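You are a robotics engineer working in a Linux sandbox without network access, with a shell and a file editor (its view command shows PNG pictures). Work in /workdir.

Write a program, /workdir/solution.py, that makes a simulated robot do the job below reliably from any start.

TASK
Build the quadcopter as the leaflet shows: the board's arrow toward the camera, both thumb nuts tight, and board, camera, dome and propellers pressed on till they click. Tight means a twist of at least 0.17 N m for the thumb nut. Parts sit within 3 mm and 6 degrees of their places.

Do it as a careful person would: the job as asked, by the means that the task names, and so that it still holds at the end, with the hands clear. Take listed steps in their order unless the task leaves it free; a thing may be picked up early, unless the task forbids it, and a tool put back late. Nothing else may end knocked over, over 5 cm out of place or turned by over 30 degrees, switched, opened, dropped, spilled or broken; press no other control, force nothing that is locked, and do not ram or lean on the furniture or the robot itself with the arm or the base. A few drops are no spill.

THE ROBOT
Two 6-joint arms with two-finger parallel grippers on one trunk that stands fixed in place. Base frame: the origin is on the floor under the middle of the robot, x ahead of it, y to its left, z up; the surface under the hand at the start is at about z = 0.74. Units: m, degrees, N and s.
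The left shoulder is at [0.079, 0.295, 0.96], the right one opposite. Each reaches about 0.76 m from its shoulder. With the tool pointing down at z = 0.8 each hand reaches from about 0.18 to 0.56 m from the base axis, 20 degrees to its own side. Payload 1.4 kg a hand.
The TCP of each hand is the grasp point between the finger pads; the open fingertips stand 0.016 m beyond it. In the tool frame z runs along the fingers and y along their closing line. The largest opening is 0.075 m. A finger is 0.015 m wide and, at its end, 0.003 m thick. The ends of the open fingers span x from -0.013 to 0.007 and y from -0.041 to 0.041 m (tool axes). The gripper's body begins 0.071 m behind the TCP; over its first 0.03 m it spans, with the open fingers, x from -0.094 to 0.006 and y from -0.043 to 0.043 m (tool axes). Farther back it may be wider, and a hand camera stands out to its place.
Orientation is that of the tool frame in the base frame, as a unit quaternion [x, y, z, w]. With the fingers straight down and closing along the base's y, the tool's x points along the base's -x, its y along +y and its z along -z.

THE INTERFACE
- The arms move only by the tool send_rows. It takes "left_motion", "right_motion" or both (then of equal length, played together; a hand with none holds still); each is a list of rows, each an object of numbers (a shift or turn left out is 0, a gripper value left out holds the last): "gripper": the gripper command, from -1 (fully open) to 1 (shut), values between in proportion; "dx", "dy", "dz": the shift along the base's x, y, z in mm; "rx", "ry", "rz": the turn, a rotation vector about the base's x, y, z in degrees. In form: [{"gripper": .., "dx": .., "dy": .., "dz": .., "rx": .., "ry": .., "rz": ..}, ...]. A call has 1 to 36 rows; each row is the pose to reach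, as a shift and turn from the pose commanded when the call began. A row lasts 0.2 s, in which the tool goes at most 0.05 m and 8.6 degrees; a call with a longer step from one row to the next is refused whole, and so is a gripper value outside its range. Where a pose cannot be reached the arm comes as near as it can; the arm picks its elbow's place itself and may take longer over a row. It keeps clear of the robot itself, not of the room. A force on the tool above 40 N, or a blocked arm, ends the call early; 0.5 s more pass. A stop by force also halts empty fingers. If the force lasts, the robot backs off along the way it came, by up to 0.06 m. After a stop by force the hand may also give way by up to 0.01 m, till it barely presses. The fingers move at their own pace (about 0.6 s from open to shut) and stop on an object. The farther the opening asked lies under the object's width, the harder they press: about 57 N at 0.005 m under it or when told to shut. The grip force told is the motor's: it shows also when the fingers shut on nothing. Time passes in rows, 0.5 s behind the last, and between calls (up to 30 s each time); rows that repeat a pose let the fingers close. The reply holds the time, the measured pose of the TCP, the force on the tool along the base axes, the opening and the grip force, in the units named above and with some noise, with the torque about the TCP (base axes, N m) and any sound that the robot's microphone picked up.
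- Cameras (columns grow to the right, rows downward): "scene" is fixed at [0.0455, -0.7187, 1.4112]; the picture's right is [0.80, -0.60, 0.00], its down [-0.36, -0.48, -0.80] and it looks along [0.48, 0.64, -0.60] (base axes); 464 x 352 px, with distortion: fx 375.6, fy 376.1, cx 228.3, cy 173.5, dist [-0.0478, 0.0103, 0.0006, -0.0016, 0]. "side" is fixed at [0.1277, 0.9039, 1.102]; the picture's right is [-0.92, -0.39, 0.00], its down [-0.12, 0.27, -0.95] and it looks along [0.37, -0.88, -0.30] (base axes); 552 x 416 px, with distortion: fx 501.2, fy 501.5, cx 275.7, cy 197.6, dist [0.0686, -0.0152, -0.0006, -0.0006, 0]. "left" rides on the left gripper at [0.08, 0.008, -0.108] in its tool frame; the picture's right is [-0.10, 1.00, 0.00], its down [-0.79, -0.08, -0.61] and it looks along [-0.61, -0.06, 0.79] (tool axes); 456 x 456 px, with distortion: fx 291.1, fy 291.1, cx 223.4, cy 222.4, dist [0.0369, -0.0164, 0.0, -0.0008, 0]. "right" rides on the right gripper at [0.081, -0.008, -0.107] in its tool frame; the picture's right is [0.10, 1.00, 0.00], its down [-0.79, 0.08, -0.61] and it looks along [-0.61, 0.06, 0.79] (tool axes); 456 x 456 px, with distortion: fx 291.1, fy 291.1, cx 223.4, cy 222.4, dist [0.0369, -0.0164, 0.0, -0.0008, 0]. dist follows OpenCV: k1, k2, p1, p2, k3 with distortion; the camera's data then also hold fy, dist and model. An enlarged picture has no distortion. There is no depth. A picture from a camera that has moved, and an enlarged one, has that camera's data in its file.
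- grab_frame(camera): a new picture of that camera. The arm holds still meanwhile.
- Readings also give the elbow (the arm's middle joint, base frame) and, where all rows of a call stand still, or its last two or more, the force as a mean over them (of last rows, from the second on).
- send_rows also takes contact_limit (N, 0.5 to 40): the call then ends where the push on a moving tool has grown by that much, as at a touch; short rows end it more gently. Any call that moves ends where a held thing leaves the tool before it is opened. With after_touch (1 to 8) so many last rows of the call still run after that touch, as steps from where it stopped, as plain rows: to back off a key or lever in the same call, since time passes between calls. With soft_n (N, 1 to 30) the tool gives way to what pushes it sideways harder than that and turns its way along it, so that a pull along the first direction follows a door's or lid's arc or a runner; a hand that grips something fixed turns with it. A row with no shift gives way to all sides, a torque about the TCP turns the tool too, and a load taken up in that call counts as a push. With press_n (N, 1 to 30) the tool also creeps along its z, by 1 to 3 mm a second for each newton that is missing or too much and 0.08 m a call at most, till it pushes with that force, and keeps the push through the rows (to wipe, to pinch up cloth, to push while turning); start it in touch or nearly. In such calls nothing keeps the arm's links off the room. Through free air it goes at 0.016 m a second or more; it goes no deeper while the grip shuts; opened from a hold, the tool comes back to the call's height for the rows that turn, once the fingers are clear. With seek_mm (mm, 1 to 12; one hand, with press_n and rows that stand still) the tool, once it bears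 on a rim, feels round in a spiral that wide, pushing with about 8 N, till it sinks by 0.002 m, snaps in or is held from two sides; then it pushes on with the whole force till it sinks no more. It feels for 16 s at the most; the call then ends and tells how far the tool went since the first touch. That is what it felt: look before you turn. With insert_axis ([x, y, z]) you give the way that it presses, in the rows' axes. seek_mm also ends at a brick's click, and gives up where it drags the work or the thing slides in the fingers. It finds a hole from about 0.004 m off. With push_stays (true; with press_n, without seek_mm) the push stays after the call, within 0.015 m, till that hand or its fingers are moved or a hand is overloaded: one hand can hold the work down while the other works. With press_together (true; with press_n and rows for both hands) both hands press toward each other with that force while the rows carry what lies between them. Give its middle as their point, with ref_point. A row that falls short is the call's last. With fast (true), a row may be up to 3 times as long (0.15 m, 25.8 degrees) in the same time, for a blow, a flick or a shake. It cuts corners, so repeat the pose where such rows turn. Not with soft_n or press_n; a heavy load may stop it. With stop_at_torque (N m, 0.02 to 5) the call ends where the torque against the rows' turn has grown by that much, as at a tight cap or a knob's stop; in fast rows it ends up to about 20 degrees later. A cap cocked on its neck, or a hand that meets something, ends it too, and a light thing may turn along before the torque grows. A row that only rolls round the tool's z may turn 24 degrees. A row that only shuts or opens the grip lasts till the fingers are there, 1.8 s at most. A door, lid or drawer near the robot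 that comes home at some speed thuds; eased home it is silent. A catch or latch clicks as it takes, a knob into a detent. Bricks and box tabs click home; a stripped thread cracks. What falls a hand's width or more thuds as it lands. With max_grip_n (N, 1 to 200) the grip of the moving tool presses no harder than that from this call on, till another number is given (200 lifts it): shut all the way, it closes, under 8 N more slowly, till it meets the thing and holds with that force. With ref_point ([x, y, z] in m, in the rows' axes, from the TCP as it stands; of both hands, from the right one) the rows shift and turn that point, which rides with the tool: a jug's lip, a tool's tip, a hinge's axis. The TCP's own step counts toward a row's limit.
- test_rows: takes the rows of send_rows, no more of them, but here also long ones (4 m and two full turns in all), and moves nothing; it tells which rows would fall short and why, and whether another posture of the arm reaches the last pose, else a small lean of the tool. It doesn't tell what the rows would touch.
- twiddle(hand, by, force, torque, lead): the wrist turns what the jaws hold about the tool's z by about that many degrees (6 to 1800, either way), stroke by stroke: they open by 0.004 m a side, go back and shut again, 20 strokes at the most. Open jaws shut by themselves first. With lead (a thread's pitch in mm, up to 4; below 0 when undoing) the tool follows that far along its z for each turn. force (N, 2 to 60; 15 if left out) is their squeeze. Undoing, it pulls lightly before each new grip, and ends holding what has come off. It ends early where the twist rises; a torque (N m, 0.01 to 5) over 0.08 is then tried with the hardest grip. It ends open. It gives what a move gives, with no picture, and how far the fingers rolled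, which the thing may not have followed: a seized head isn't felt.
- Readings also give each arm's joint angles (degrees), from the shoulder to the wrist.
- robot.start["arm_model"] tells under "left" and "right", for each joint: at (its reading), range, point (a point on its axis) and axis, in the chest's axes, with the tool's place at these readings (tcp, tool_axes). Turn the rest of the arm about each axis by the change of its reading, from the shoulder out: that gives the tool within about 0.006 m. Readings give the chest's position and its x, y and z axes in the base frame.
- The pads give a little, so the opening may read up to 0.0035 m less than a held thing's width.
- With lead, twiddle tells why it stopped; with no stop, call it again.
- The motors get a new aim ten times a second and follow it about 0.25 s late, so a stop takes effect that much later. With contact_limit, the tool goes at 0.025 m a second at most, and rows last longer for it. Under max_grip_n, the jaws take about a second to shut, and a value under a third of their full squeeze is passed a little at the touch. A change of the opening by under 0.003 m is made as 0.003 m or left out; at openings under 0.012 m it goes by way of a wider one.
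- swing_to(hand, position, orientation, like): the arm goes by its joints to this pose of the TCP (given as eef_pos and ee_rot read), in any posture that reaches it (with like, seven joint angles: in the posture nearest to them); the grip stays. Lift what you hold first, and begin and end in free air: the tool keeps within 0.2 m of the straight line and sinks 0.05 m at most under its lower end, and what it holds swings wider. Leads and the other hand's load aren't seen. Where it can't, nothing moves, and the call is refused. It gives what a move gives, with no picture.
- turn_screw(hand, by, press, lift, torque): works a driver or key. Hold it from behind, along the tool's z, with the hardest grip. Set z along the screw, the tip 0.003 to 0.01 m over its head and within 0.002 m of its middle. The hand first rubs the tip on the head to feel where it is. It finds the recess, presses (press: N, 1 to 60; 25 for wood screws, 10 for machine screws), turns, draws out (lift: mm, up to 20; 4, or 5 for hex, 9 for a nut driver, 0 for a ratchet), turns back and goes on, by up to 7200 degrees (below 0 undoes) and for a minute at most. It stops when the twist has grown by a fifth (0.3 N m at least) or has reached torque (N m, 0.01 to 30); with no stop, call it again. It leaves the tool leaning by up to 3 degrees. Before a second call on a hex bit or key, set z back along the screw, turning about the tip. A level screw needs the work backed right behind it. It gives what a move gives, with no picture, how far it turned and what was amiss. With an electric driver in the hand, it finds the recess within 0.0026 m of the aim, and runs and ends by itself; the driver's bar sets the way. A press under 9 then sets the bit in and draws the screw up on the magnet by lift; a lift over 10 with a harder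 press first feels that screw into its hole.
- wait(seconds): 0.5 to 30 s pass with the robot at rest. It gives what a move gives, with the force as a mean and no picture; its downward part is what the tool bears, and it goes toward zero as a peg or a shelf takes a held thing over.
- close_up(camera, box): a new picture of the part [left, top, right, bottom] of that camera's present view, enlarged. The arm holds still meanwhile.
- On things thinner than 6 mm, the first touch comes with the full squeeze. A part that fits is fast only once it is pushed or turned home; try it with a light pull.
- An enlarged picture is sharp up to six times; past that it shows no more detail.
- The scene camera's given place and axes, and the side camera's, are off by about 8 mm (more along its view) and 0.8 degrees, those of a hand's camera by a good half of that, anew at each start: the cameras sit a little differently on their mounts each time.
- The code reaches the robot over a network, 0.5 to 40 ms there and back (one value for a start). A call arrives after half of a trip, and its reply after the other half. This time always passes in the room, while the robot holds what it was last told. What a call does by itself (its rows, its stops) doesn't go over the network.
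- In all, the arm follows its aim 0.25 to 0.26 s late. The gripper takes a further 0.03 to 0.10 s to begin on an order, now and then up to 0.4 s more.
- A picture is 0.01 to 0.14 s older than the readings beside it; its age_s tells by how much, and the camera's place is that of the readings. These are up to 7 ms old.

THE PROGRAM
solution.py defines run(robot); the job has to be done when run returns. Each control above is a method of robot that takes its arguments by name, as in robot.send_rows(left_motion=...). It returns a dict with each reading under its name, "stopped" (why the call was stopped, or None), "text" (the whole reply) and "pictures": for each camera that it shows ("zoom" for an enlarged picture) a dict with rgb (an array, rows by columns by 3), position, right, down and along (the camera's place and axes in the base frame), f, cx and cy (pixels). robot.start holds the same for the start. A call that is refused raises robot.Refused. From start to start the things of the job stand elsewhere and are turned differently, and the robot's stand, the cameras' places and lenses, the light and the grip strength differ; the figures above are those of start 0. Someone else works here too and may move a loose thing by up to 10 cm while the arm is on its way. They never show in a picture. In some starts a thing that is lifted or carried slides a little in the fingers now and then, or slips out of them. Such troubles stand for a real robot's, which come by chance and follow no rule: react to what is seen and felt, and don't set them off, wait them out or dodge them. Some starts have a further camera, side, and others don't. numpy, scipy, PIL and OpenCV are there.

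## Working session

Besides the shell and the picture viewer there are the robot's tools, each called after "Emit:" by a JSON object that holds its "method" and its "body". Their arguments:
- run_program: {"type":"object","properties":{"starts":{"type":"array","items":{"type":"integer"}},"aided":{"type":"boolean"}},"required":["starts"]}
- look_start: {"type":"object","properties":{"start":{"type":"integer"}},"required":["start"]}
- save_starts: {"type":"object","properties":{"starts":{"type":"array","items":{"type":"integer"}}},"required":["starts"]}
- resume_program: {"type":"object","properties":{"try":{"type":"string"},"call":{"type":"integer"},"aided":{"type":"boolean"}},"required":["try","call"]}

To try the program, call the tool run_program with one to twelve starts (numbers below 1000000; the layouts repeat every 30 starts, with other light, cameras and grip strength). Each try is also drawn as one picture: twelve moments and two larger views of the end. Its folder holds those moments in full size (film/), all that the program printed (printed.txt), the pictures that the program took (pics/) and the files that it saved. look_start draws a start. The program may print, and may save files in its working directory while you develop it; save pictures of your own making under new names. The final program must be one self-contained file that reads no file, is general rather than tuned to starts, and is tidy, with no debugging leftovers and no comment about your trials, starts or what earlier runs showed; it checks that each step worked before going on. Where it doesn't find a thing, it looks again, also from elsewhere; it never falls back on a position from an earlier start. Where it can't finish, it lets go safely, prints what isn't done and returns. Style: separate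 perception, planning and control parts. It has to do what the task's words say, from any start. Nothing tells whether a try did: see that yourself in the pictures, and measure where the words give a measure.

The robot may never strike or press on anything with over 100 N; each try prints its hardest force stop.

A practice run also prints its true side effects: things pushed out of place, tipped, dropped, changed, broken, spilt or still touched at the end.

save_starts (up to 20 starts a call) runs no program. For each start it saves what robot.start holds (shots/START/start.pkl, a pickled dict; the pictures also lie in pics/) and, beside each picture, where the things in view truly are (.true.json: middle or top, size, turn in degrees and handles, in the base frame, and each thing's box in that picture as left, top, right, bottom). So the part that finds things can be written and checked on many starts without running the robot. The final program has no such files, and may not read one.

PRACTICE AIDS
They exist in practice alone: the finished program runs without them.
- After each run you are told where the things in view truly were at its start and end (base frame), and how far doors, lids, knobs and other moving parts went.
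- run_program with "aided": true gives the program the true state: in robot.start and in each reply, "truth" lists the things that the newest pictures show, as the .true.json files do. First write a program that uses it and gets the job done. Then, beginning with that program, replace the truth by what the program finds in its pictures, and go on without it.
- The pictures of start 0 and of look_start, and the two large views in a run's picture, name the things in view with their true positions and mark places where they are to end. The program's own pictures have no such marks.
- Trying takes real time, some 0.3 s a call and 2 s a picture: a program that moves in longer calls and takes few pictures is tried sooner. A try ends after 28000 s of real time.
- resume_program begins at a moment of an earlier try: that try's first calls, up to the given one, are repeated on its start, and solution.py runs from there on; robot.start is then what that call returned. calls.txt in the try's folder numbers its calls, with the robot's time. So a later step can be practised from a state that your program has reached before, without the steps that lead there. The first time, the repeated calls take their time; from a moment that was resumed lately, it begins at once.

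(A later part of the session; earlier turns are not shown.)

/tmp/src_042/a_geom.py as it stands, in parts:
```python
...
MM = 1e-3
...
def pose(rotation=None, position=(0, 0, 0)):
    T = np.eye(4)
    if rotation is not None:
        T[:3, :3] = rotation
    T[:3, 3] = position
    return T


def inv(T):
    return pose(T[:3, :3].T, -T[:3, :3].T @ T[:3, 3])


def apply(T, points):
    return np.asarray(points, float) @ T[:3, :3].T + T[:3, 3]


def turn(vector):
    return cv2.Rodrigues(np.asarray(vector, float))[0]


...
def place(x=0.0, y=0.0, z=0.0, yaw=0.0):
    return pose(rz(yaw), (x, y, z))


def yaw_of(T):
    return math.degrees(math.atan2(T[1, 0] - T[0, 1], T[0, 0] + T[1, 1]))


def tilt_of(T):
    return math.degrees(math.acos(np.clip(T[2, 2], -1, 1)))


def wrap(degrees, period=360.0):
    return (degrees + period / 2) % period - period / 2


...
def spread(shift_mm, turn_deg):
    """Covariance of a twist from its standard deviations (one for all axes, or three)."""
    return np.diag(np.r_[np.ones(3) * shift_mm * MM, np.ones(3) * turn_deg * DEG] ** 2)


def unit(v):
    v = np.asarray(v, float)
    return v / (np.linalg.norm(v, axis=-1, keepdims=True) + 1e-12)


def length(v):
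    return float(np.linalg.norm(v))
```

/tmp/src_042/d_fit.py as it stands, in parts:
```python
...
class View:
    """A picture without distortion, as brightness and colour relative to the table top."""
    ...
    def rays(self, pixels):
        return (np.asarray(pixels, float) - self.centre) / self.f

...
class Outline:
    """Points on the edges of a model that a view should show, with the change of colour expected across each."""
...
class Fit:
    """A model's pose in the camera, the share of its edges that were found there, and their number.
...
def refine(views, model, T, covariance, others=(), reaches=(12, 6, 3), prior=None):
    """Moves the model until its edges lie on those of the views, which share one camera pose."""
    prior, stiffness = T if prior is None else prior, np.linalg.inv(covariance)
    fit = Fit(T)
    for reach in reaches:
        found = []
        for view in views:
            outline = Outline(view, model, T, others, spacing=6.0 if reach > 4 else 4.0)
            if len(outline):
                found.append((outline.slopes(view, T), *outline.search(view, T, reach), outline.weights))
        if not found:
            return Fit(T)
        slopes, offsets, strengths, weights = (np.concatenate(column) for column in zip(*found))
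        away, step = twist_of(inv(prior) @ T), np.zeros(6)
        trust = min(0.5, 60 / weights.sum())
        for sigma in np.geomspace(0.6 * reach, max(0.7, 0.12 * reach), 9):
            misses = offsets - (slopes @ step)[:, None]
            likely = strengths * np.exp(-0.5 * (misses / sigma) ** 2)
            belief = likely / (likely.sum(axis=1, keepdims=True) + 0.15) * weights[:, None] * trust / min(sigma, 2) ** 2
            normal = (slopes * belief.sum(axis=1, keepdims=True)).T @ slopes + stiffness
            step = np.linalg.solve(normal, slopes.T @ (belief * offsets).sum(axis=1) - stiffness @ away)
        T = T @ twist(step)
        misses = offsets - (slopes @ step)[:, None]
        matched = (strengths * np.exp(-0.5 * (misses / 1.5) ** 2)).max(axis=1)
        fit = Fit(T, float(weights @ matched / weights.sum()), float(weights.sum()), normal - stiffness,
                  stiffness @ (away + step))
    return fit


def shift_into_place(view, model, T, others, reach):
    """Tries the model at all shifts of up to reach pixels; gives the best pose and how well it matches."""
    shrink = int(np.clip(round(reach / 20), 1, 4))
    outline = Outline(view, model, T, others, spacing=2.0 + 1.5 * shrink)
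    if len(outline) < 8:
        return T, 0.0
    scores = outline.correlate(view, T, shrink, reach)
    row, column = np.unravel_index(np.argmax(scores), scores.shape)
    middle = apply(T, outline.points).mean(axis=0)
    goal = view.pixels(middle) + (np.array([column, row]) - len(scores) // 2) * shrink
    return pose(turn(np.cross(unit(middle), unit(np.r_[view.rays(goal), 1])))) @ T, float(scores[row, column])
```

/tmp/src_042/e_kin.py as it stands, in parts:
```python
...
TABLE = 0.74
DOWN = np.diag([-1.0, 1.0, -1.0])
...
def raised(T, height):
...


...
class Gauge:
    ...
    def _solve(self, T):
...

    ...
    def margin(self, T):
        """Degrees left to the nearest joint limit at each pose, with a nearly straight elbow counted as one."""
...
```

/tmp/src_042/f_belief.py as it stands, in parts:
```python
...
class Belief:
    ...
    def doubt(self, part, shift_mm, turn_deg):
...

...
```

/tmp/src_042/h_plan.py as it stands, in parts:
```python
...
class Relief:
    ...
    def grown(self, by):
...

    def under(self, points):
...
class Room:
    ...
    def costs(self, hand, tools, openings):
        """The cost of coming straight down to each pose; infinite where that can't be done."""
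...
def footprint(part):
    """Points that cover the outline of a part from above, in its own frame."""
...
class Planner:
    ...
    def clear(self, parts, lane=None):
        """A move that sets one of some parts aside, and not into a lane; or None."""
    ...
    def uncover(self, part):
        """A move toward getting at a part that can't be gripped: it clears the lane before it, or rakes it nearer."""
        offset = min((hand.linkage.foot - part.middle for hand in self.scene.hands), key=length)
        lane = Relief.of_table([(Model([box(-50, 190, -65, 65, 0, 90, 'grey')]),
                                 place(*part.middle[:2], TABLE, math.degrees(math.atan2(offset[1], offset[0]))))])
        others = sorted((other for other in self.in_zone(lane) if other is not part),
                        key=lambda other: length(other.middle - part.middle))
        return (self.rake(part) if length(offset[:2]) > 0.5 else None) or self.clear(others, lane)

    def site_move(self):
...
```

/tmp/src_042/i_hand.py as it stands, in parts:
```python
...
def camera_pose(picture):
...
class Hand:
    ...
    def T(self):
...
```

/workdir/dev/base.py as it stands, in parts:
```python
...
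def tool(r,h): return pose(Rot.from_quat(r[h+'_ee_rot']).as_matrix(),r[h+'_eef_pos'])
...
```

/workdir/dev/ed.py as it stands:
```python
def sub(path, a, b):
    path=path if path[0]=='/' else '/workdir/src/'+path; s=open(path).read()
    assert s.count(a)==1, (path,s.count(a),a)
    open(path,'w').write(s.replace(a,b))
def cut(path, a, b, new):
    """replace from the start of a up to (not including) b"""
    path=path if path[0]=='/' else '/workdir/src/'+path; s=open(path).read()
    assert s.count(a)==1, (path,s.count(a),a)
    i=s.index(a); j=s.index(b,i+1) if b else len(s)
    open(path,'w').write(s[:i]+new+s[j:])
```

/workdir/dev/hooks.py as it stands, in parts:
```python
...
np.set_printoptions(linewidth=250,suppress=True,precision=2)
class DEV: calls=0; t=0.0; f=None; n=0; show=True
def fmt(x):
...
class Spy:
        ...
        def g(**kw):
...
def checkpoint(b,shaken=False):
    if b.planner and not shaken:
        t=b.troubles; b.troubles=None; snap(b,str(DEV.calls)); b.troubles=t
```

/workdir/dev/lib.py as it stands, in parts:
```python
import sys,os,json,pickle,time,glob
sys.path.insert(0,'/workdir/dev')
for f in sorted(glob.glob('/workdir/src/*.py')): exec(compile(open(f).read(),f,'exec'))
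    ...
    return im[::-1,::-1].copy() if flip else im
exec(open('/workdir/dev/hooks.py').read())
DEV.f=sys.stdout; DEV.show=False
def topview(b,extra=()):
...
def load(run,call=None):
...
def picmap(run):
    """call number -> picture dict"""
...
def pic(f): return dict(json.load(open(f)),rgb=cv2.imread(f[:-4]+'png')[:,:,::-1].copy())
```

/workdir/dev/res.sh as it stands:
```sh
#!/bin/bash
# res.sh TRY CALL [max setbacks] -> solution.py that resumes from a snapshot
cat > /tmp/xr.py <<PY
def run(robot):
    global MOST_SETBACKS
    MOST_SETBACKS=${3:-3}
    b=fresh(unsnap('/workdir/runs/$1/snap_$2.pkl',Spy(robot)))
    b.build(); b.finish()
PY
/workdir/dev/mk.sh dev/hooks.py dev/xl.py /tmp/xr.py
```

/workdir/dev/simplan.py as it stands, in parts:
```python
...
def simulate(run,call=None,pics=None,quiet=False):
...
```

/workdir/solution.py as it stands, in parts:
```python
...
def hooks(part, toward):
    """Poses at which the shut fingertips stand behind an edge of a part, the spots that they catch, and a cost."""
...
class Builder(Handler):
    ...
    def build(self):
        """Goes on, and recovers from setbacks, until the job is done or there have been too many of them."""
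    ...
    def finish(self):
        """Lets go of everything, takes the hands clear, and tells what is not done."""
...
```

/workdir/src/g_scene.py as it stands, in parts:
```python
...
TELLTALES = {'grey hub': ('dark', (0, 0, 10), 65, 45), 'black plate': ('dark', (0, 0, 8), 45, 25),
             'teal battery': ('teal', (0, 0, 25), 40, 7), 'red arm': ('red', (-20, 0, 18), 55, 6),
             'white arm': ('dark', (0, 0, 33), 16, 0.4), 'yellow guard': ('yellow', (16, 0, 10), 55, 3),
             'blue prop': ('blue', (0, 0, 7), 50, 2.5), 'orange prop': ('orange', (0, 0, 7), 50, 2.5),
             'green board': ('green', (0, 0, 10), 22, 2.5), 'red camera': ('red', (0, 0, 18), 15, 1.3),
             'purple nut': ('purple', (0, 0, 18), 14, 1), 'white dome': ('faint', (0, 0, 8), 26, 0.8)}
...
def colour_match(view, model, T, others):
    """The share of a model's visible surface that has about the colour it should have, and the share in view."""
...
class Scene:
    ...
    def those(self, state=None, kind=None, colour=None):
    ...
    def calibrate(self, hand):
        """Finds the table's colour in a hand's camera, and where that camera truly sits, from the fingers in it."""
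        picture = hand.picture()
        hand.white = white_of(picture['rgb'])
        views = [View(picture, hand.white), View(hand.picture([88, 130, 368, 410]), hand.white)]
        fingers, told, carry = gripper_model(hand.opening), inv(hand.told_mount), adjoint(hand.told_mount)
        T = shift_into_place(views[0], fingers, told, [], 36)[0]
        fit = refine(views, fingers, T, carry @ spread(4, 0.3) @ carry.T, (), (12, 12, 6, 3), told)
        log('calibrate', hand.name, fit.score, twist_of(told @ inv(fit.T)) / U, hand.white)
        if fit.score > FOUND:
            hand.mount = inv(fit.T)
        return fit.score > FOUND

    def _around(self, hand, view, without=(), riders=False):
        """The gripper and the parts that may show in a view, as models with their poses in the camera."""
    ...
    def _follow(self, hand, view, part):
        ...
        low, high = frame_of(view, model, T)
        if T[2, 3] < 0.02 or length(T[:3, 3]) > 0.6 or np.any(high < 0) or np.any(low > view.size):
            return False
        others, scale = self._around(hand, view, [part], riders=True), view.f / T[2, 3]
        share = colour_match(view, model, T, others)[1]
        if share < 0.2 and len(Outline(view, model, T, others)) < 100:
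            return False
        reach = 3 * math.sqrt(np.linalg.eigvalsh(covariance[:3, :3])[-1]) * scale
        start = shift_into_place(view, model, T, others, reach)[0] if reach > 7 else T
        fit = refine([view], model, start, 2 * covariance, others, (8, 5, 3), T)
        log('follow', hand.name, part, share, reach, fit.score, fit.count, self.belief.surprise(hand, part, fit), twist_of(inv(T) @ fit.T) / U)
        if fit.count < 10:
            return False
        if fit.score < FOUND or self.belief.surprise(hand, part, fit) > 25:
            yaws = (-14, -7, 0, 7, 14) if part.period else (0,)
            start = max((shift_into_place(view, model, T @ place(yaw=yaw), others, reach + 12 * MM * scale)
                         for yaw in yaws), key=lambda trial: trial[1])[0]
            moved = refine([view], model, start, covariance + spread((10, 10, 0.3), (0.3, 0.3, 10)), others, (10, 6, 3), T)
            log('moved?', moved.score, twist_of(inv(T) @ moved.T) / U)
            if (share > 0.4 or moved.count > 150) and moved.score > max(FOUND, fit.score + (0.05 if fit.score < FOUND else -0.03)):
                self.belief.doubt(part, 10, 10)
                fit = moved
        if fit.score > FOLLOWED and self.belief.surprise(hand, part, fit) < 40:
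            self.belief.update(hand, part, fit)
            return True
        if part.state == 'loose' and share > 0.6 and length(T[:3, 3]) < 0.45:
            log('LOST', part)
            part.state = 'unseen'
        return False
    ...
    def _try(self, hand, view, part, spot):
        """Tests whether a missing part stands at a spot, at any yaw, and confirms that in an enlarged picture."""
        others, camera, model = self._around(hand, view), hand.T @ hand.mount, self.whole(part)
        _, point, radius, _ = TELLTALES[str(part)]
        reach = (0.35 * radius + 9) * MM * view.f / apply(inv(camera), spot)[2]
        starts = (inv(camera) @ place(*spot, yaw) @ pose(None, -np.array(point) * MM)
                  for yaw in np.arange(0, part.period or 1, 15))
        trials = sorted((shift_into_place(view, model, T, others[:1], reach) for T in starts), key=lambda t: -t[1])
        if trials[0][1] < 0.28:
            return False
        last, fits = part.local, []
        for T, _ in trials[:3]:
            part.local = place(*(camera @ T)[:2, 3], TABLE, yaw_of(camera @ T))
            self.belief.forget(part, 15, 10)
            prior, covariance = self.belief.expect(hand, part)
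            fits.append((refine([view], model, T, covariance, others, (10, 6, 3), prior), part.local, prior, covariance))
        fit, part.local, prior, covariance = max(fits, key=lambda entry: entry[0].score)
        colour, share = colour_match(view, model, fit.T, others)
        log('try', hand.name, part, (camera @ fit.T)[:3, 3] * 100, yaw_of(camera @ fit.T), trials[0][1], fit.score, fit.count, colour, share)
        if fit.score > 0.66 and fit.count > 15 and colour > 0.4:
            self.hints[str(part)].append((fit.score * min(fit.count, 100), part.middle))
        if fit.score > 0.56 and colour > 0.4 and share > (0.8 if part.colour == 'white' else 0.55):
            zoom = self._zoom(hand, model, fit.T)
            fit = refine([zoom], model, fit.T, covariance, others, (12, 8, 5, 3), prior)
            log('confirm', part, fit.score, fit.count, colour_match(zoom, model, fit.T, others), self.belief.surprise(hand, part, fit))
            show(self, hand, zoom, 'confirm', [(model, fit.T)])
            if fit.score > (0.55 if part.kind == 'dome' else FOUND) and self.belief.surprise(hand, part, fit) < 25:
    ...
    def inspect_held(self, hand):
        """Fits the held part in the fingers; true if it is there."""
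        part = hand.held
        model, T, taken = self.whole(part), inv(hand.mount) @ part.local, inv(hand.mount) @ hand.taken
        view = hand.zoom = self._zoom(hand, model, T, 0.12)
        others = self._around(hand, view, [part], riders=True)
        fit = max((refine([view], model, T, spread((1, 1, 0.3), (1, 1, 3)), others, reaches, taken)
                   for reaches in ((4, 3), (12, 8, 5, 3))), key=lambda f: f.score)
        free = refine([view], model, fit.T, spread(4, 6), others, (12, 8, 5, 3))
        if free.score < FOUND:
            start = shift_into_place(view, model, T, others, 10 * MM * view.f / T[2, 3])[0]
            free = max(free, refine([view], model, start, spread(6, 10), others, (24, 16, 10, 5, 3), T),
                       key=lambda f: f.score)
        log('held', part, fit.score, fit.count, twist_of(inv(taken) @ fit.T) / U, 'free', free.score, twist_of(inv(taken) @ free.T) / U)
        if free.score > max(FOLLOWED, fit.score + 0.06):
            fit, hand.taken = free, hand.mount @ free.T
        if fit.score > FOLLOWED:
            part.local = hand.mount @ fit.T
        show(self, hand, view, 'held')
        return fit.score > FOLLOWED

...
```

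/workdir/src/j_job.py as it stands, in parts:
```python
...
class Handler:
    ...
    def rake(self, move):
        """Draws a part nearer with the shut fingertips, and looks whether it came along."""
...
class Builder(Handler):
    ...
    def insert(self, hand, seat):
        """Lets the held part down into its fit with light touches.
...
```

```bash
cd /workdir && export OMP_NUM_THREADS=1 OPENBLAS_NUM_THREADS=1; python3 - <<'EOF'
import sys; sys.path.insert(0,'/workdir/dev')
from ed import *
sub('g_scene.py',"self.belief.doubt(part, 10, 10)","self.belief.doubt(part.root, 10, 10)")
EOF
cat > /tmp/h5.py <<'EOF'
exec(open('/workdir/dev/lib.py').read())
b=load('042_start143',426); sc=b.scene; pl=b.planner; p=sc.those(None,'plate')[0]
print(p.state,p.T[:3,3],yaw_of(p.T)); g=pl.grips['plate']; print(len(g.tools),g.tilts)
room=pl.room(p)
for h in b.hands:
    print(h.name,h.gauge.error[:3]/MM,h.linkage.foot); T=p.T@g.tools
    for t,tl in zip(T,g.tilts): print('  ',tl,round(yaw_of(t@pose(DOWN))),h.gauge._solve(t).round(),h.gauge.margin(t).round(1),h.gauge.margin(raised(t,.07)).round(1),room.costs(h,t[None],.056))
cv2.imwrite('v/a.png',topview(b))
EOF
python3 /tmp/h5.py | cut -c1-150
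```

```text
loose [ 0.56 -0.25  0.74] -1.5593248891966076
16 [-10 -10   0   0   8   8  16  16  24  24  32  32  40  40  48  48]
left [ 3.57 -2.34 -1.67] [0.06 0.3  0.96]
   -10 88 [ -43.   88.   14.   73.    7. -133.] -20.0 -20.0 [inf]
   -10 -92 [-51.  88.  14.  86.  -6.  40.] -20.0 -20.0 [inf]
   0 88 [ -45.   87.   14.   80.   -0. -134.] -20.0 -20.0 [inf]
   0 -92 [-49.  87.  14.  80.   0.  41.] -20.0 -20.0 [inf]
   8 88 [ -46.   87.   14.   86.   -6. -136.] -20.0 -20.0 [inf]
   8 -92 [-48.  87.  14.  74.   5.  42.] -20.0 -20.0 [inf]
   16 88 [ -47.   87.   14.   92.  -11. -138.] -20.0 -20.0 [inf]
   16 -92 [-47.  86.  14.  69.  11.  43.] -20.0 -20.0 [inf]
   24 88 [ -49.   87.   14.   98.  -16. -141.] -21.9 -21.9 [inf]
   24 -92 [-45.  87.  14.  63.  17.  43.] -20.0 -20.0 [inf]
   32 88 [ -50.   88.   14.  104.  -20. -144.] -25.1 -25.1 [inf]
   32 -92 [-44.  87.  14.  56.  23.  42.] -20.0 -20.0 [inf]
   40 88 [ -51.   89.   14.  111.  -24. -148.] -28.9 -28.9 [inf]
   40 -92 [-42.  88.  14.  49.  29.  41.] -20.0 -20.0 [inf]
   48 88 [ -52.   90.   14.  117.  -28. -152.] -33.1 -33.1 [inf]
   48 -92 [-41.  90.  14.  41.  34.  38.] -20.0 -20.0 [inf]
right [-34.09  -6.     0.45] [ 0.06 -0.3   0.96]
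   -10 88 [ 14.  87.  14.  82.   9. -74.] -20.0 -20.0 [inf]
   -10 -92 [ -2.  77.  35.  69. -10.  90.] 1.1 -20.0 [inf]
   0 88 [ 11.  86.  14.  81.  -0. -78.] -20.0 -20.0 [inf]
   0 -92 [ 1. 77. 33. 71. -0. 93.] -0.6 -20.0 [inf]
   8 88 [  8.  85.  14.  80.  -8. -80.] -20.0 -20.0 [inf]
   8 -92 [ 4. 78. 28. 75.  8. 96.] -5.6 -20.0 [inf]
   16 88 [  6.  79.  26.  73. -16. -83.] -7.8 -20.0 [inf]
   16 -92 [ 7. 85. 14. 84. 15. 99.] -20.0 -20.0 [inf]
   24 88 [  3.  77.  31.  71. -24. -85.] -3.2 -20.0 [inf]
   24 -92 [ 10.  86.  14.  86.  23. 102.] -20.0 -20.0 [inf]
   32 88 [  0.  78.  32.  70. -32. -88.] -2.1 -20.0 [inf]
   32 -92 [ 12.  86.  14.  89.  31. 106.] -20.0 -20.0 [inf]
   40 88 [ -2.  80.  29.  72. -40. -91.] -4.3 -20.0 [inf]
   40 -92 [ 14.  88.  14.  92.  38. 110.] -20.0 -20.0 [inf]
   48 88 [ -5.  85.  21.  78. -48. -95.] -12.8 -20.0 [inf]
   48 -92 [ 17.  89.  14.  97.  45. 116.] -20.0 -22.0 [inf]
```

View /workdir/v/a.png

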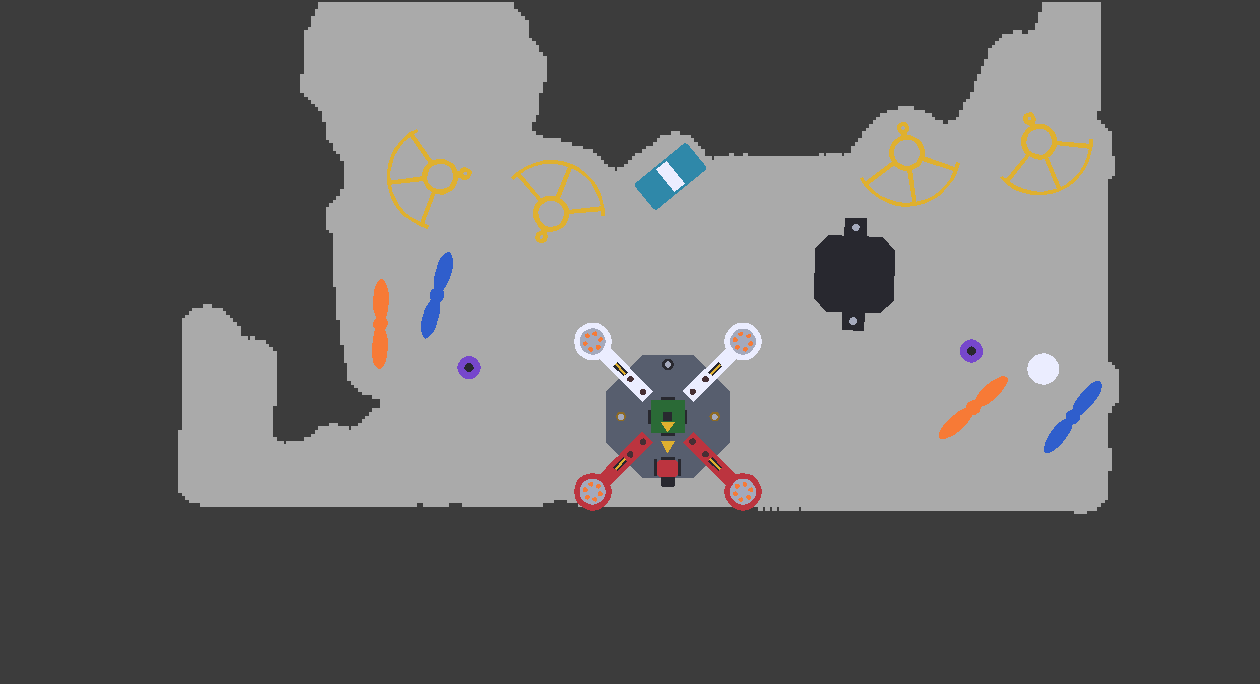

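```bash
cd /workdir && export OMP_NUM_THREADS=1 OPENBLAS_NUM_THREADS=1; cat > /tmp/h5.py <<'EOF'
exec(open('/workdir/dev/lib.py').read())
b=load('042_start143',426); sc=b.scene; pl=b.planner; p=sc.those(None,'plate')[0]
print([length((h.linkage.foot-p.middle)[:2]) for h in b.hands])
t=time.time(); m=pl.rake(p); print(time.time()-t,m and (m.cost,m.hand.name,m.stroke,m.goal[:2,3],yaw_of(m.goal),180-tilt_of(m.tool),m.tool[:3,3]))
EOF
python3 /tmp/h5.py | cut -c1-250; cat dev/simplan.py; grep -E "MOVE|SETB" runs/042_start143/log.txt | tail -14
```

```text
[0.7396028515092358, 0.4983115861739995]
3.4232099056243896 (np.float64(3.454820716727352), 'right', array([-0.07, -0.01,  0.  ]), array([ 0.5 , -0.26]), -13.978406766734052, 24.0, array([-0.  , -0.01,  0.02]))
exec(open('/workdir/dev/lib.py').read())
def simulate(run,call=None,pics=None,quiet=False):
    b=load(run,call)
    if run.startswith('041') and call is None: remap(b,'/workdir/runs/'+run)
    P=b.planner; sc=b.scene; out=[]; n=0; t0=time.time()
    while b.left_to_do() and n<70:
        seats=b.left_to_do()[0]; n+=1
        placed=next((s for s in seats if s.part),None)
        if placed:
            if placed.kind=='nut':
                hand=b.hands[0] if placed.T[1,3]>sc.hub.T[1,3] else b.hands[1]
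                if P.steadying(b.other(hand),placed.part.T[:3,3]) is None: out.append('NOHOLD')
                if not [h for h in range(180,-181,-5) if hand.gauge.margin(on_nut(placed.part,h))>4]: out.append('NOHEAD')
            placed.done=True; continue
        m=P.next_move(seats)
        if m is None:
            out.append(f'STUCK {seats[0]}'); 
            if pics is not None: pics.append(topview(b))
            break
        p=m.part; tilt=180-tilt_of(m.tool)
        if m.stroke is not None:
            out.append(f'RAKE {p.kind} c{m.cost:.0f} t{tilt:.0f} L{length(m.stroke)*1e3:.0f} turn{yaw_of(inv(p.T)@m.goal):.0f}')
            if pics is not None: pics.append(topview(b,[(p.model,m.goal),(gripper_model(0),p.T@m.tool)]))
        elif not m.seat: out.append(f'{p.kind}>{tilt:.0f}')
        elif m.cost>7: out.append(f'{p.kind}!{m.cost:.0f}')
        if m.seat:
            s=m.seat; s.local=s.local@inv(s.T)@m.goal; s.part=p; s.done=p.kind!='nut'; p.state='mounted'; p.parent=s.parent; p.local=s.local
        else: p.local=m.goal
    print(run,n,f'{time.time()-t0:.0f}s',' '.join(out),flush=True); return b
if __name__=='__main__':
    pics=[]
    for r in sys.argv[2:]: simulate(r,pics=pics)
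    for i,p in enumerate(pics): cv2.imwrite(f'/tmp/sp_{sys.argv[1]}_{i}.png',p)
353 347s MOVE red arm left 4.65 tilt 0.00 [52.92 14.07] [ 31.46 -12.5 ] -135.10 seat
379 367s MOVE black plate right 2.11 tilt 0.00 [ 53.36 -29.51] [39.86 -4.11] 89.96 seat
386 378s SETBACK the black plate is not where it was
390 383s MOVE purple nut right 0.84 tilt 0.00 [ 44.87 -24.05] [ 47. -38.] 0.00 aside
408 397s MOVE white dome right 0.96 tilt 0.00 [ 41.08 -29.9 ] [ 45. -46.] 0.00 aside
426 412s SETBACK no way is found to go on with the black plate
429 415s SETBACK no way is found to go on with the black plate
438 419s SETBACK no way is found to go on with the black plate
441 421s SETBACK no way is found to go on with the black plate
444 423s SETBACK no way is found to go on with the black plate
447 425s SETBACK no way is found to go on with the black plate
450 427s SETBACK no way is found to go on with the black plate
453 429s SETBACK no way is found to go on with the black plate
456 430s SETBACK no way is found to go on with the black plate
```

```bash
cd /workdir && export OMP_NUM_THREADS=1 OPENBLAS_NUM_THREADS=1; python3 - <<'EOF'
import sys; sys.path.insert(0,'/workdir/dev')
from ed import *
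sub('h_plan.py',"""        return (self.rake(part) if length(offset[:2]) > 0.5 else None) or self.clear(others, lane)
""","""        tools = raised(part.T @ self.grips[part.kind].tools, 0.07)
        if max(hand.gauge.margin(tools).max() for hand in self.scene.hands) > 3:
            return self.clear(others, lane) or self.rake(part)
        return self.rake(part) or self.clear(others, lane)
""")
sub('/workdir/dev/simplan.py',"def simulate(run,call=None,pics=None,quiet=False):","def nudge(b,p,rng):\n    P=b.planner; rel=P.room(p).relief.grown(.004)\n    for _ in range(30):\n        a=rng.uniform(0,6.28); T=pose(None,np.array([np.cos(a),np.sin(a),0])*rng.uniform(.04,.1))@p.T; f=apply(T,np.c_[footprint(p),np.zeros(len(footprint(p)))])\n        if rel.under(f).max()<TABLE and P.unknown.under(f).max()<TABLE and min(length((h.linkage.foot-T[:3,3])[:2]) for h in b.hands)<max(.62,min(length((h.linkage.foot-p.T[:3,3])[:2]) for h in b.hands)): p.local=T; return True\ndef simulate(run,call=None,pics=None,quiet=False,seed=None):\n    rng=np.random.default_rng(seed); done=set()")
sub('/workdir/dev/simplan.py',"        p=m.part; tilt=","        if seed is not None and id(m.part) not in done and rng.random()<.25:\n            done.add(id(m.part))\n            if nudge(b,m.part,rng): out.append('~'+m.part.kind); continue\n        p=m.part; tilt=")
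sub('/workdir/dev/simplan.py',"simulate(r,pics=pics)","simulate(r,pics=pics,seed=(int(os.environ['SEED'])*1000+int(r.split('start')[1])) if 'SEED' in os.environ else None)")
sub('/workdir/dev/simplan.py',"n<70","n<90")
EOF
R1=$(ls -d runs/041* | xargs -n1 basename); R2=$(ls -d runs/042* | xargs -n1 basename)
(SEED=1 python3 dev/simplan.py a $R1 > /tmp/sp_a.txt 2>&1 &) ; SEED=1 timeout 570 python3 dev/simplan.py b $R2 > /tmp/sp_b.txt 2>&1; cat /tmp/sp_a.txt /tmp/sp_b.txt | sed -E 's/ [a-z]+>[0-9-]+//g' | cut -c1-220
```

```text
041_start103 35 8s ~arm ~plate ~nut ~nut guard!8 ~guard ~battery
041_start104 38 9s ~battery ~hub ~arm ~dome ~arm ~plate ~nut ~prop ~prop
041_start106 34 8s ~nut ~guard ~dome
041_start107 39 13s ~hub ~battery ~plate ~guard ~guard ~guard ~dome
041_start108 39 11s ~board ~hub ~arm ~arm ~guard
041_start109 35 11s ~board ~plate ~guard ~guard ~dome
041_start111 32 5s ~arm ~arm ~nut ~dome
041_start112 19 5s board!8 ~nut ~dome ~arm ~arm ~arm STUCK white arm
041_start115 40 12s ~plate ~camera ~arm ~arm ~guard ~guard ~prop ~dome
041_start117 42 9s ~hub ~guard ~arm ~arm ~nut ~guard ~prop ~prop ~prop ~battery
041_start90 40 11s ~hub ~arm ~nut ~nut ~guard guard!8 ~guard ~guard ~prop ~prop ~battery
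041_start99 38 11s ~battery ~camera ~arm ~arm ~nut ~guard ~prop ~prop
042_start118 36 8s ~board ~hub ~prop ~arm ~arm ~guard guard!9 ~guard ~dome
042_start119 39 7s ~camera ~prop ~nut ~dome ~arm ~plate ~guard ~guard ~guard ~guard
042_start122 38 15s ~camera ~arm ~nut ~guard ~guard ~prop ~battery RAKE battery c6 t24 L67 turn-40 ~dome
042_start126 40 16s ~battery ~camera ~plate ~guard RAKE guard c10 t52 L87 turn8 ~guard ~prop ~prop
042_start127 46 23s ~hub ~camera ~plate ~arm ~arm ~guard ~prop RAKE prop c16 t52 L97 turn40 ~prop ~battery RAKE battery c8 t40 L57 turn39 RAKE dome c13 t58 L77 turn27 ~dome
042_start128 38 12s ~arm ~hub ~camera camera!7 ~arm ~nut guard!7 RAKE battery c8 t24 L87 turn9 ~dome
042_start129 35 7s ~nut ~guard ~guard ~guard ~battery
042_start135 35 9s ~arm ~plate ~nut RAKE guard c11 t58 L97 turn11 ~guard ~battery ~dome
042_start140 35 11s ~board ~plate ~arm ~guard guard!7 guard!7 ~prop RAKE battery c9 t32 L97 turn-15 ~battery
042_start143 41 17s ~dome ~hub ~arm ~arm ~nut ~guard RAKE guard c8 t40 L67 turn10 RAKE battery c20 t52 L47 turn30
042_start144 38 12s ~board ~prop ~plate ~nut ~guard RAKE guard c9 t52 L77 turn11 ~guard ~prop ~prop prop!8
042_start146 40 15s ~nut ~arm ~arm ~arm ~guard ~guard ~guard RAKE guard c16 t58 L97 turn7 ~battery ~dome
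```

```bash
cd /workdir && export OMP_NUM_THREADS=1 OPENBLAS_NUM_THREADS=1; R1=$(ls -d runs/041* | xargs -n1 basename); R2=$(ls -d runs/042* | xargs -n1 basename)
(for s in 2 3 4; do SEED=$s python3 dev/simplan.py a$s $R1 > /tmp/sp_a$s.txt 2>&1; done &) ; for s in 2 3 4; do SEED=$s python3 dev/simplan.py b$s $R2 > /tmp/sp_b$s.txt 2>&1; done; sleep 20; grep -H -E "STUCK|NO|Error| 90 " /tmp/sp_[ab][234].txt | sed -E 's/ [a-z]+>[0-9-]+//g' | cut -c1-220; wc -l /tmp/sp_[ab][234].txt | tail -1
```

```text
/tmp/sp_a2.txt:041_start112 19 6s ~battery board!8 ~plate ~prop ~nut ~dome ~arm STUCK white arm
/tmp/sp_a3.txt:041_start112 16 5s ~camera ~nut board!8 STUCK white arm
/tmp/sp_a4.txt:041_start112 15 5s ~hub board!8 STUCK white arm
   72 total
```

```bash
cd /workdir && export OMP_NUM_THREADS=1 OPENBLAS_NUM_THREADS=1; cat > /tmp/h6.py <<'EOF'
import sys; sys.argv=['x']; __name__='y'
exec(open('/workdir/dev/simplan.py').read())
b=simulate('041_start112'); print([(str(p),p.state) for p in b.scene.parts if p.kind=='arm'])
EOF
python3 /tmp/h6.py; grep -E "confirm white arm|MOVE white arm" runs/041_start112/log.txt | cut -c1-120; ls runs/041_start112/snap* | wc -l
```

```text
041_start112 14 4s battery>0 camera>0 nut>0 hub>24 board!8 plate>8 prop>0 nut>0 dome>40 STUCK white arm
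[('red arm', 'mounted'), ('red arm', 'mounted'), ('white arm', 'mounted'), ('white arm', 'unseen')]
18 11s confirm white arm 0.26 252.40 (0.72 1.00) 0.97
44 41s confirm white arm 0.45 446.20 (0.93 1.00) 2.59
64 66s confirm white arm 0.46 468.80 (0.94 1.00) 2.34
70 75s confirm white arm 0.79 501.80 (0.95 1.00) 0.58
74 81s confirm white arm 0.42 432.40 (0.93 1.00) 1.90
85 100s confirm white arm 0.28 210.60 (0.78 0.83) 0.76
96 114s confirm white arm 0.53 447.20 (0.96 1.00) 2.16
345 412s MOVE white arm right 0.50 tilt 0.00 [ 48.17 -34.05] [44.34 -8.46] -45.02 seat
378 444s confirm white arm 0.77 412.60 (0.98 1.00) 0.88
436 499s MOVE white arm left 5.98 tilt 40.00 [62.23  4.7 ] [41. 22.] 60.00 aside
457 518s MOVE white arm left 0.71 tilt 0.00 [40.84 22.2 ] [44.35  8.21] 45.04 seat
34
```

```bash
cd /workdir && d=runs/041_start112; python3 dev/tile.py v/a.png 4 0.8 $d/o0044_confirm.jpg $d/o0064_confirm.jpg $d/o0074_confirm.jpg $d/o0096_confirm.jpg; grep -E "try .* white arm" $d/log.txt | cut -c1-130 | head -20;  for d in runs/04[12]*; do echo -n "$(basename $d | sed s/.*start//):$(grep -E "confirm" $d/log.txt | awk '($4=="white" && $5=="arm" && $6<0.62)' | wc -l)/$(ls $d/snap* | sed -E 's/.*snap_([0-9]+).*/\1/' | sort -n | head -1) "; done
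```

```text
9 7s try left white arm [62.62  3.89 73.99] 67.98 0.56 0.71 60.80 0.80 0.70
9 7s try left white arm [60.72  5.04 74.01] 98.25 0.30 0.41 66.00 0.64 0.79
9 7s try left white arm [76.99 -8.4  74.08] -36.39 0.31 0.47 39.80 0.73 0.74
9 7s try left white arm [85.92 18.22 73.99] -134.61 0.41 0.55 10.40 0.75 0.30
9 7s try left white arm [37.54  0.87 74.01] -41.33 0.32 0.25 88.60 0.60 0.43
9 7s try left white arm [85.3  -6.7  74.07] 109.19 0.36 0.54 48.40 0.83 1.00
9 7s try left white arm [51.49 28.53 74.03] -94.69 0.32 0.44 146.60 0.60 0.86
9 7s try left white arm [ 62.12 -21.34  74.  ] 65.77 0.39 0.56 66.40 0.64 0.89
17 11s try left white arm [62.37  4.62 73.98] 139.19 0.47 0.54 97.40 0.92 1.00
17 11s try left white arm [82.7  19.6  73.95] 73.07 0.32 0.41 75.80 0.70 0.93
17 11s try left white arm [84.87 -0.84 74.01] 110.28 0.37 0.46 53.20 0.82 1.00
17 11s try left white arm [84.88  0.18 74.02] 154.89 0.39 0.41 41.80 0.81 1.00
17 11s try left white arm [84.25  7.32 74.  ] -90.92 0.29 0.34 46.80 0.82 0.74
17 11s try left white arm [85.48 -6.42 74.01] 167.67 0.40 0.57 34.00 0.75 1.00
22 14s try left white arm [57.37 -0.88 74.  ] -154.75 0.32 0.35 48.80 0.83 0.80
22 14s try left white arm [59.57  5.23 74.  ] 168.45 0.40 0.50 21.60 0.74 0.67
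22 14s try left white arm [ 48.14 -34.21  74.  ] -97.02 0.58 0.70 47.00 0.90 0.73
22 14s try left white arm [ 30.87 -17.9   74.  ] 76.69 0.30 0.34 64.00 0.48 0.66
28 20s try left white arm [ 60.26 -16.26  74.  ] -60.79 0.40 0.18 10.00 0.52 0.20
30 24s try left white arm [64.19 48.5  73.99] -162.36 0.30 0.36 33.00 0.34 0.80
103:0/59 104:1/68 106:0/57 107:0/61 108:1/67 109:2/75 111:1/59 112:6/122 115:1/63 117:0/71 90:1/61 99:1/60 118:3/76 119:0/61 122:0/57 126:0/58 127:0/63 128:0/68 129:0/59 135:0/60 140:0/65 143:0/59 144:0/61 146:3/65 
```

View /workdir/v/a.png

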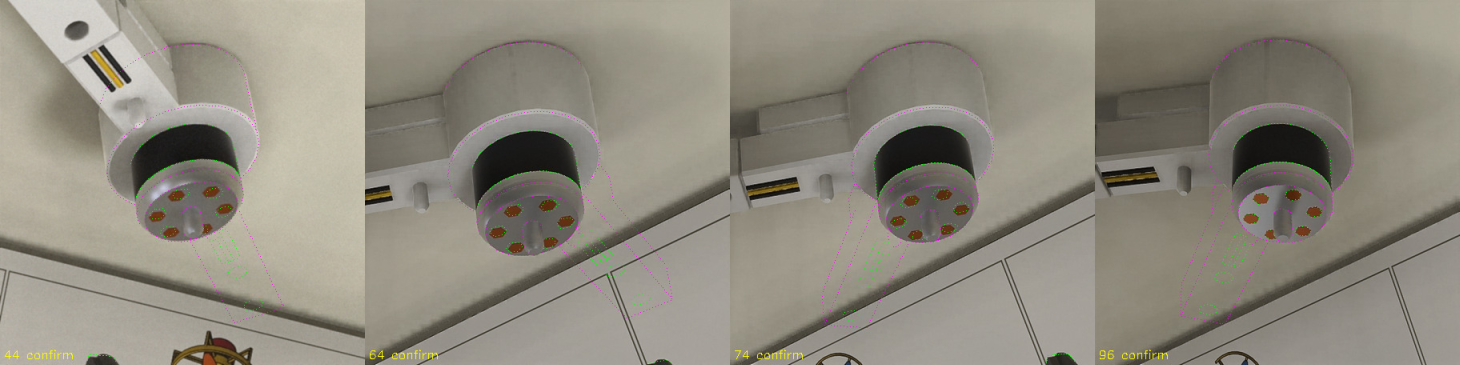

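```bash
cd /workdir && export OMP_NUM_THREADS=1 OPENBLAS_NUM_THREADS=1; cat > /tmp/h7.py <<'EOF'
exec(open('/workdir/dev/lib.py').read())
import collections
tot=collections.Counter()
for d in sorted(glob.glob('/workdir/runs/04[12]_*')):
    run=os.path.basename(d); m=picmap(run); b=load(run); sc=b.scene; last=DEV.calls
    arms=[p for p in sc.those(None,'arm','white')]
    if run=='041_start112': arms[1].local=place(.6223,.047,TABLE,yaw_of(load(run,420).scene.those('loose','arm','white')[0].T)); arms[1].state='loose'
    for c,f in m.items():
        if c>last or 'zoom' in f: continue
        h=b.hands[f.endswith('right.json')]; p=pic(f); h.read=camera_pose(p)@inv(h.told_mount); v=View(p,h.white); cam=h.T@h.mount
        for part in arms:
            if part.state!='loose': continue
            T0=inv(cam)@part.T; oth=sc._around(h,v,[part])
            if T0[2,3]<.05 or length(T0[:3,3])>.5 or colour_match(v,part.model,T0,oth)[1]<.9: continue
            reach=(0.35*16+9)*MM*v.f/T0[2,3]; tr=[]
            for yaw in np.arange(0,360,15)+5:
                T,s=shift_into_place(v,part.model,T0@place(yaw=yaw),oth[:1],reach)
                w=Outline(v,part.model,T,oth[:1],spacing=3.5).weights.sum(); tr.append((s,w,yaw,T))
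            for name,key in (('s',lambda t:t[0]),('s*w^.5',lambda t:t[0]*t[1]**.5),('(s-.1)*w',lambda t:(t[0]-.1)*t[1]),('(s-.2)*w',lambda t:(t[0]-.2)*t[1])):
                top=sorted(tr,key=key)[::-1][:3]
                tot[name,'top3']+=any(abs(wrap(t[2]))<12 for t in top); tot[name,'top1']+=abs(wrap(top[0][2]))<12
                fits=[(refine([v],part.model,t[3],spread((15,15,.5),(.5,.5,10)),oth,(10,6,3)),t) for t in top]
                for n2,k2 in (('score',lambda f:f[0].score),('lik',lambda f:(f[0].score-.3)*f[0].count)):
                    f0=max(fits,key=k2)[0]; tot[name,n2]+=abs(yaw_of(inv(T0)@f0.T))<5
            tot['n']+=1
for k,v in tot.items(): print(k,v)
EOF
python3 /tmp/h7.py
```

```text
('s', 'top3') 67
('s', 'top1') 39
('s', 'score') 67
('s', 'lik') 67
('s*w^.5', 'top3') 105
('s*w^.5', 'top1') 62
('s*w^.5', 'score') 105
('s*w^.5', 'lik') 105
('(s-.1)*w', 'top3') 124
('(s-.1)*w', 'top1') 86
('(s-.1)*w', 'score') 123
('(s-.1)*w', 'lik') 123
('(s-.2)*w', 'top3') 112
('(s-.2)*w', 'top1') 73
('(s-.2)*w', 'score') 111
('(s-.2)*w', 'lik') 111
n 148
```

```bash
cd /workdir && export OMP_NUM_THREADS=1 OPENBLAS_NUM_THREADS=1; cat > /tmp/h7.py <<'EOF'
exec(open('/workdir/dev/lib.py').read())
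import collections
tot=collections.defaultdict(collections.Counter)
for d in sorted(glob.glob('/workdir/runs/'+sys.argv[1]+'_*')):
    run=os.path.basename(d); m=picmap(run); b=load(run); sc=b.scene; last=DEV.calls
    for c,f in m.items():
        if c>last or 'zoom' in f: continue
        h=b.hands[f.endswith('right.json')]; p=pic(f); h.read=camera_pose(p)@inv(h.told_mount); v=View(p,h.white); cam=h.T@h.mount
        for part in sc.those('loose'):
            if not part.period or (part.kind in('guard','prop') and c%3): continue
            T0=inv(cam)@part.T; oth=sc._around(h,v,[part])
            if T0[2,3]<.05 or length(T0[:3,3])>.5 or colour_match(v,part.model,T0,oth)[1]<.7: continue
            _,pt,rad,_=TELLTALES[str(part)]; pt=np.array(pt)*MM
            reach=(0.35*rad+9)*MM*v.f/T0[2,3]; tr=[]
            for yaw in np.arange(0,part.period,15)+5:
                T,s=shift_into_place(v,part.model,T0@pose(None,pt)@place(yaw=yaw)@pose(None,-pt),oth[:1],reach)
                w=Outline(v,part.model,T,oth[:1],spacing=3.5).weights.sum(); tr.append((s,w,yaw,T))
            for name,key in (('s',lambda t:t[0]),('sw',lambda t:t[0]*t[1]),('.05',lambda t:(t[0]-.05)*t[1]),('.1',lambda t:(t[0]-.1)*t[1])):
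                top=sorted(tr,key=key)[::-1][:3]
                tot[str(part)][name]+=any(abs(wrap(t[2],part.period))<12 for t in top)
            tot[str(part)]['n']+=1
for k,v in sorted(tot.items()): print(k,dict(v))
EOF
python3 /tmp/h7.py 041 > /tmp/o1.txt & python3 /tmp/h7.py 042 > /tmp/o2.txt; wait; cat /tmp/o1.txt /tmp/o2.txt | sort
```

```text
black plate {'s': 55, 'sw': 55, '.05': 55, '.1': 55, 'n': 55}
black plate {'s': 63, 'sw': 63, '.05': 63, '.1': 63, 'n': 63}
blue prop {'s': 20, 'sw': 20, '.05': 20, '.1': 20, 'n': 20}
blue prop {'s': 26, 'sw': 26, '.05': 26, '.1': 26, 'n': 26}
green board {'s': 40, 'sw': 40, '.05': 40, '.1': 40, 'n': 41}
green board {'s': 47, 'sw': 47, '.05': 47, '.1': 47, 'n': 47}
grey hub {'s': 69, 'sw': 69, '.05': 69, '.1': 69, 'n': 69}
grey hub {'s': 82, 'sw': 82, '.05': 82, '.1': 82, 'n': 82}
orange prop {'s': 16, 'sw': 16, '.05': 16, '.1': 16, 'n': 16}
orange prop {'s': 18, 'sw': 18, '.05': 18, '.1': 18, 'n': 18}
red arm {'s': 64, 'sw': 65, '.05': 65, '.1': 65, 'n': 65}
red arm {'s': 74, 'sw': 74, '.05': 74, '.1': 74, 'n': 74}
red camera {'s': 54, 'sw': 54, '.05': 54, '.1': 54, 'n': 54}
red camera {'s': 60, 'sw': 57, '.05': 58, '.1': 58, 'n': 60}
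teal battery {'s': 50, 'sw': 50, '.05': 50, '.1': 50, 'n': 50}
teal battery {'s': 60, 'sw': 60, '.05': 60, '.1': 60, 'n': 60}
white arm {'s': 40, 'sw': 83, '.05': 78, '.1': 73, 'n': 89}
white arm {'s': 43, 'sw': 79, '.05': 80, '.1': 76, 'n': 91}
yellow guard {'s': 56, 'sw': 56, '.05': 56, '.1': 56, 'n': 56}
yellow guard {'s': 57, 'sw': 57, '.05': 57, '.1': 57, 'n': 57}
```

```bash
cd /workdir && export OMP_NUM_THREADS=1 OPENBLAS_NUM_THREADS=1; python3 - <<'EOF'
import sys; sys.path.insert(0,'/workdir/dev')
from ed import *
sub('d_fit.py','''reach pixels; gives the best pose and how well it matches."""''','''reach pixels, and gives the best."""''')
sub('d_fit.py',"        return T, 0.0\n","        return Fit(T)\n")
sub('d_fit.py',"    return pose(turn(np.cross(unit(middle), unit(np.r_[view.rays(goal), 1])))) @ T, float(scores[row, column])",
"    swing = turn(np.cross(unit(middle), unit(np.r_[view.rays(goal), 1])))\n    return Fit(pose(swing) @ T, float(scores[row, column]), float(outline.weights.sum()))")
sub('g_scene.py',"told, [], 36)[0]","told, [], 36).T")
sub('g_scene.py',"others, reach)[0] if reach > 7","others, reach).T if reach > 7")
sub('g_scene.py',"key=lambda trial: trial[1])[0]","key=lambda trial: trial.score).T")
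sub('g_scene.py',"""        trials = sorted((shift_into_place(view, model, T, others[:1], reach) for T in starts), key=lambda t: -t[1])
        if trials[0][1] < 0.28:
""","""        trials = [shift_into_place(view, model, T, others[:1], reach) for T in starts]
        if max(trial.score for trial in trials) < 0.28:
""")
sub('g_scene.py',"        for T, _ in trials[:3]:\n","        for T in (trial.T for trial in sorted(trials, key=lambda trial: -trial.score * trial.count)[:3]):\n")
sub('g_scene.py',"trials[0][1], fit.score","max(t.score for t in trials), fit.score")
sub('g_scene.py',"10 * MM * view.f / T[2, 3])[0]","10 * MM * view.f / T[2, 3]).T")
EOF
grep -n "shift_into_place" src/*.py | cut -c1-150; dev/res.sh 042_start146 247 4
```

```text
src/d_fit.py:168:def shift_into_place(view, model, T, others, reach):
src/g_scene.py:110:        T = shift_into_place(views[0], fingers, told, [], 36).T
src/g_scene.py:184:        start = shift_into_place(view, model, T, others, reach).T if reach > 7 else T
src/g_scene.py:191:            start = max((shift_into_place(view, model, T @ place(yaw=yaw), others, reach + 12 * MM * scale)
src/g_scene.py:226:        trials = [shift_into_place(view, model, T, others[:1], reach) for T in starts]
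src/g_scene.py:268:            start = shift_into_place(view, model, T, others, 10 * MM * view.f / T[2, 3]).T
```

```bash
cd /workdir && python3 - <<'EOF'
import sys; sys.path.insert(0,'/workdir/dev')
from ed import *
sub('/workdir/dev/hooks.py',"class DEV: calls=0;","class Enough(Exception): pass\nclass DEV: stop=1e9; calls=0;")
sub('/workdir/dev/hooks.py',"b.troubles=t\n","b.troubles=t\n        if DEV.calls>DEV.stop: raise Enough\n")
sub('/workdir/dev/res.sh',"    b.build(); b.finish()","    DEV.stop=DEV.calls+${4:-100000}\n    with contextlib.suppress(Enough): b.build()\n    b.finish()")
sub('/workdir/dev/res.sh',"[max setbacks]","[max setbacks] [calls more]")
EOF
dev/res.sh 042_start146 247 4 60; python3 -c "import ast;ast.parse(open('/workdir/solution.py').read())"
```

```text
(no output)
```

Emit:
{"method": "resume_program", "body": {"try": "042_start146", "call": 247}}

```text
start 146: the program ran to its end; ended at 372 s after 92 calls; force stops 2, the hardest at 41 N; side effects: none; picture: runs/043_start146/film.png
truly, at the start (base frame, m): quadcopter hub middle [0.507, -0.07, 0.773], turned -92.0 degrees; motor arm middle [0.44, -0.336, 0.765], turned -125.0 degrees; rotor guard middle [0.57, -0.294, 0.754], turned -89.0 degrees; motor arm middle [0.319, 0.231, 0.765], turned 94.0 degrees; rotor guard middle [0.565, 0.137, 0.754], turned -176.0 degrees; motor arm middle [0.463, 0.2, 0.765], turned 76.0 degrees; rotor guard middle [0.58, 0.284, 0.754], turned 163.0 degrees; motor arm middle [0.314, -0.19, 0.765], turned -34.0 degrees; rotor guard middle [0.8, -0.303, 0.754], turned -176.0 degrees; top plate middle [0.49, -0.2, 0.748], turned 0.0 degrees; flight battery middle [0.446, 0.067, 0.755], turned -157.0 degrees; kit propeller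 middle [0.343, -0.329, 0.748], turned -102.0 degrees; kit propeller middle [0.37, 0.209, 0.748], turned -89.0 degrees; kit propeller middle [0.443, 0.303, 0.748], turned -9.0 degrees; kit propeller middle [0.336, -0.441, 0.748], turned -157.0 degrees; control board middle [0.35, 0.025, 0.745], turned 160.0 degrees
truly, at the end (base frame, m): quadcopter hub middle [0.355, 0.019, 0.773], turned -90.0 degrees; motor arm middle [0.44, -0.336, 0.765], turned -125.0 degrees; rotor guard middle [0.57, -0.294, 0.754], turned -89.0 degrees; motor arm middle [0.319, 0.231, 0.765], turned 94.0 degrees; rotor guard middle [0.565, 0.137, 0.754], turned -176.0 degrees; motor arm middle [0.463, 0.2, 0.765], turned 76.0 degrees; rotor guard middle [0.58, 0.284, 0.754], turned 163.0 degrees; motor arm middle [0.314, -0.19, 0.765], turned -34.0 degrees; rotor guard middle [0.8, -0.303, 0.754], turned -176.0 degrees; top plate middle [0.49, -0.2, 0.748], turned 0.0 degrees; flight battery middle [0.314, 0.338, 0.755], turned -120.0 degrees; kit propeller middle [0.343, -0.329, 0.748], turned -102.0 degrees; kit propeller middle [0.37, 0.209, 0.748], turned -89.0 degrees; kit propeller middle [0.443, 0.303, 0.748], turned -9.0 degrees; kit propeller middle [0.336, -0.441, 0.748], turned -157.0 degrees; control board middle [0.414, 0.241, 0.745], turned -89.0 degrees
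Setback: the green board is not home in its seat.
Setback: the green board does not click.
Not done: the green board.
Not done: the white arm.
Not done: the white arm.
Not done: the red arm.
Not done: the red arm.
Not done: the black plate.
Not done: the purple nut.
Not done: the purple nut.
Not done: the yellow guard.
Not done: the yellow guard.
Not done: the yellow guard.
Not done: the yellow guard.
Not done: the blue prop.
Not done: the orange prop.
Not done: the blue prop.
Not done: the orange prop.
Not done: the teal battery.
Not done: the white dome.
```

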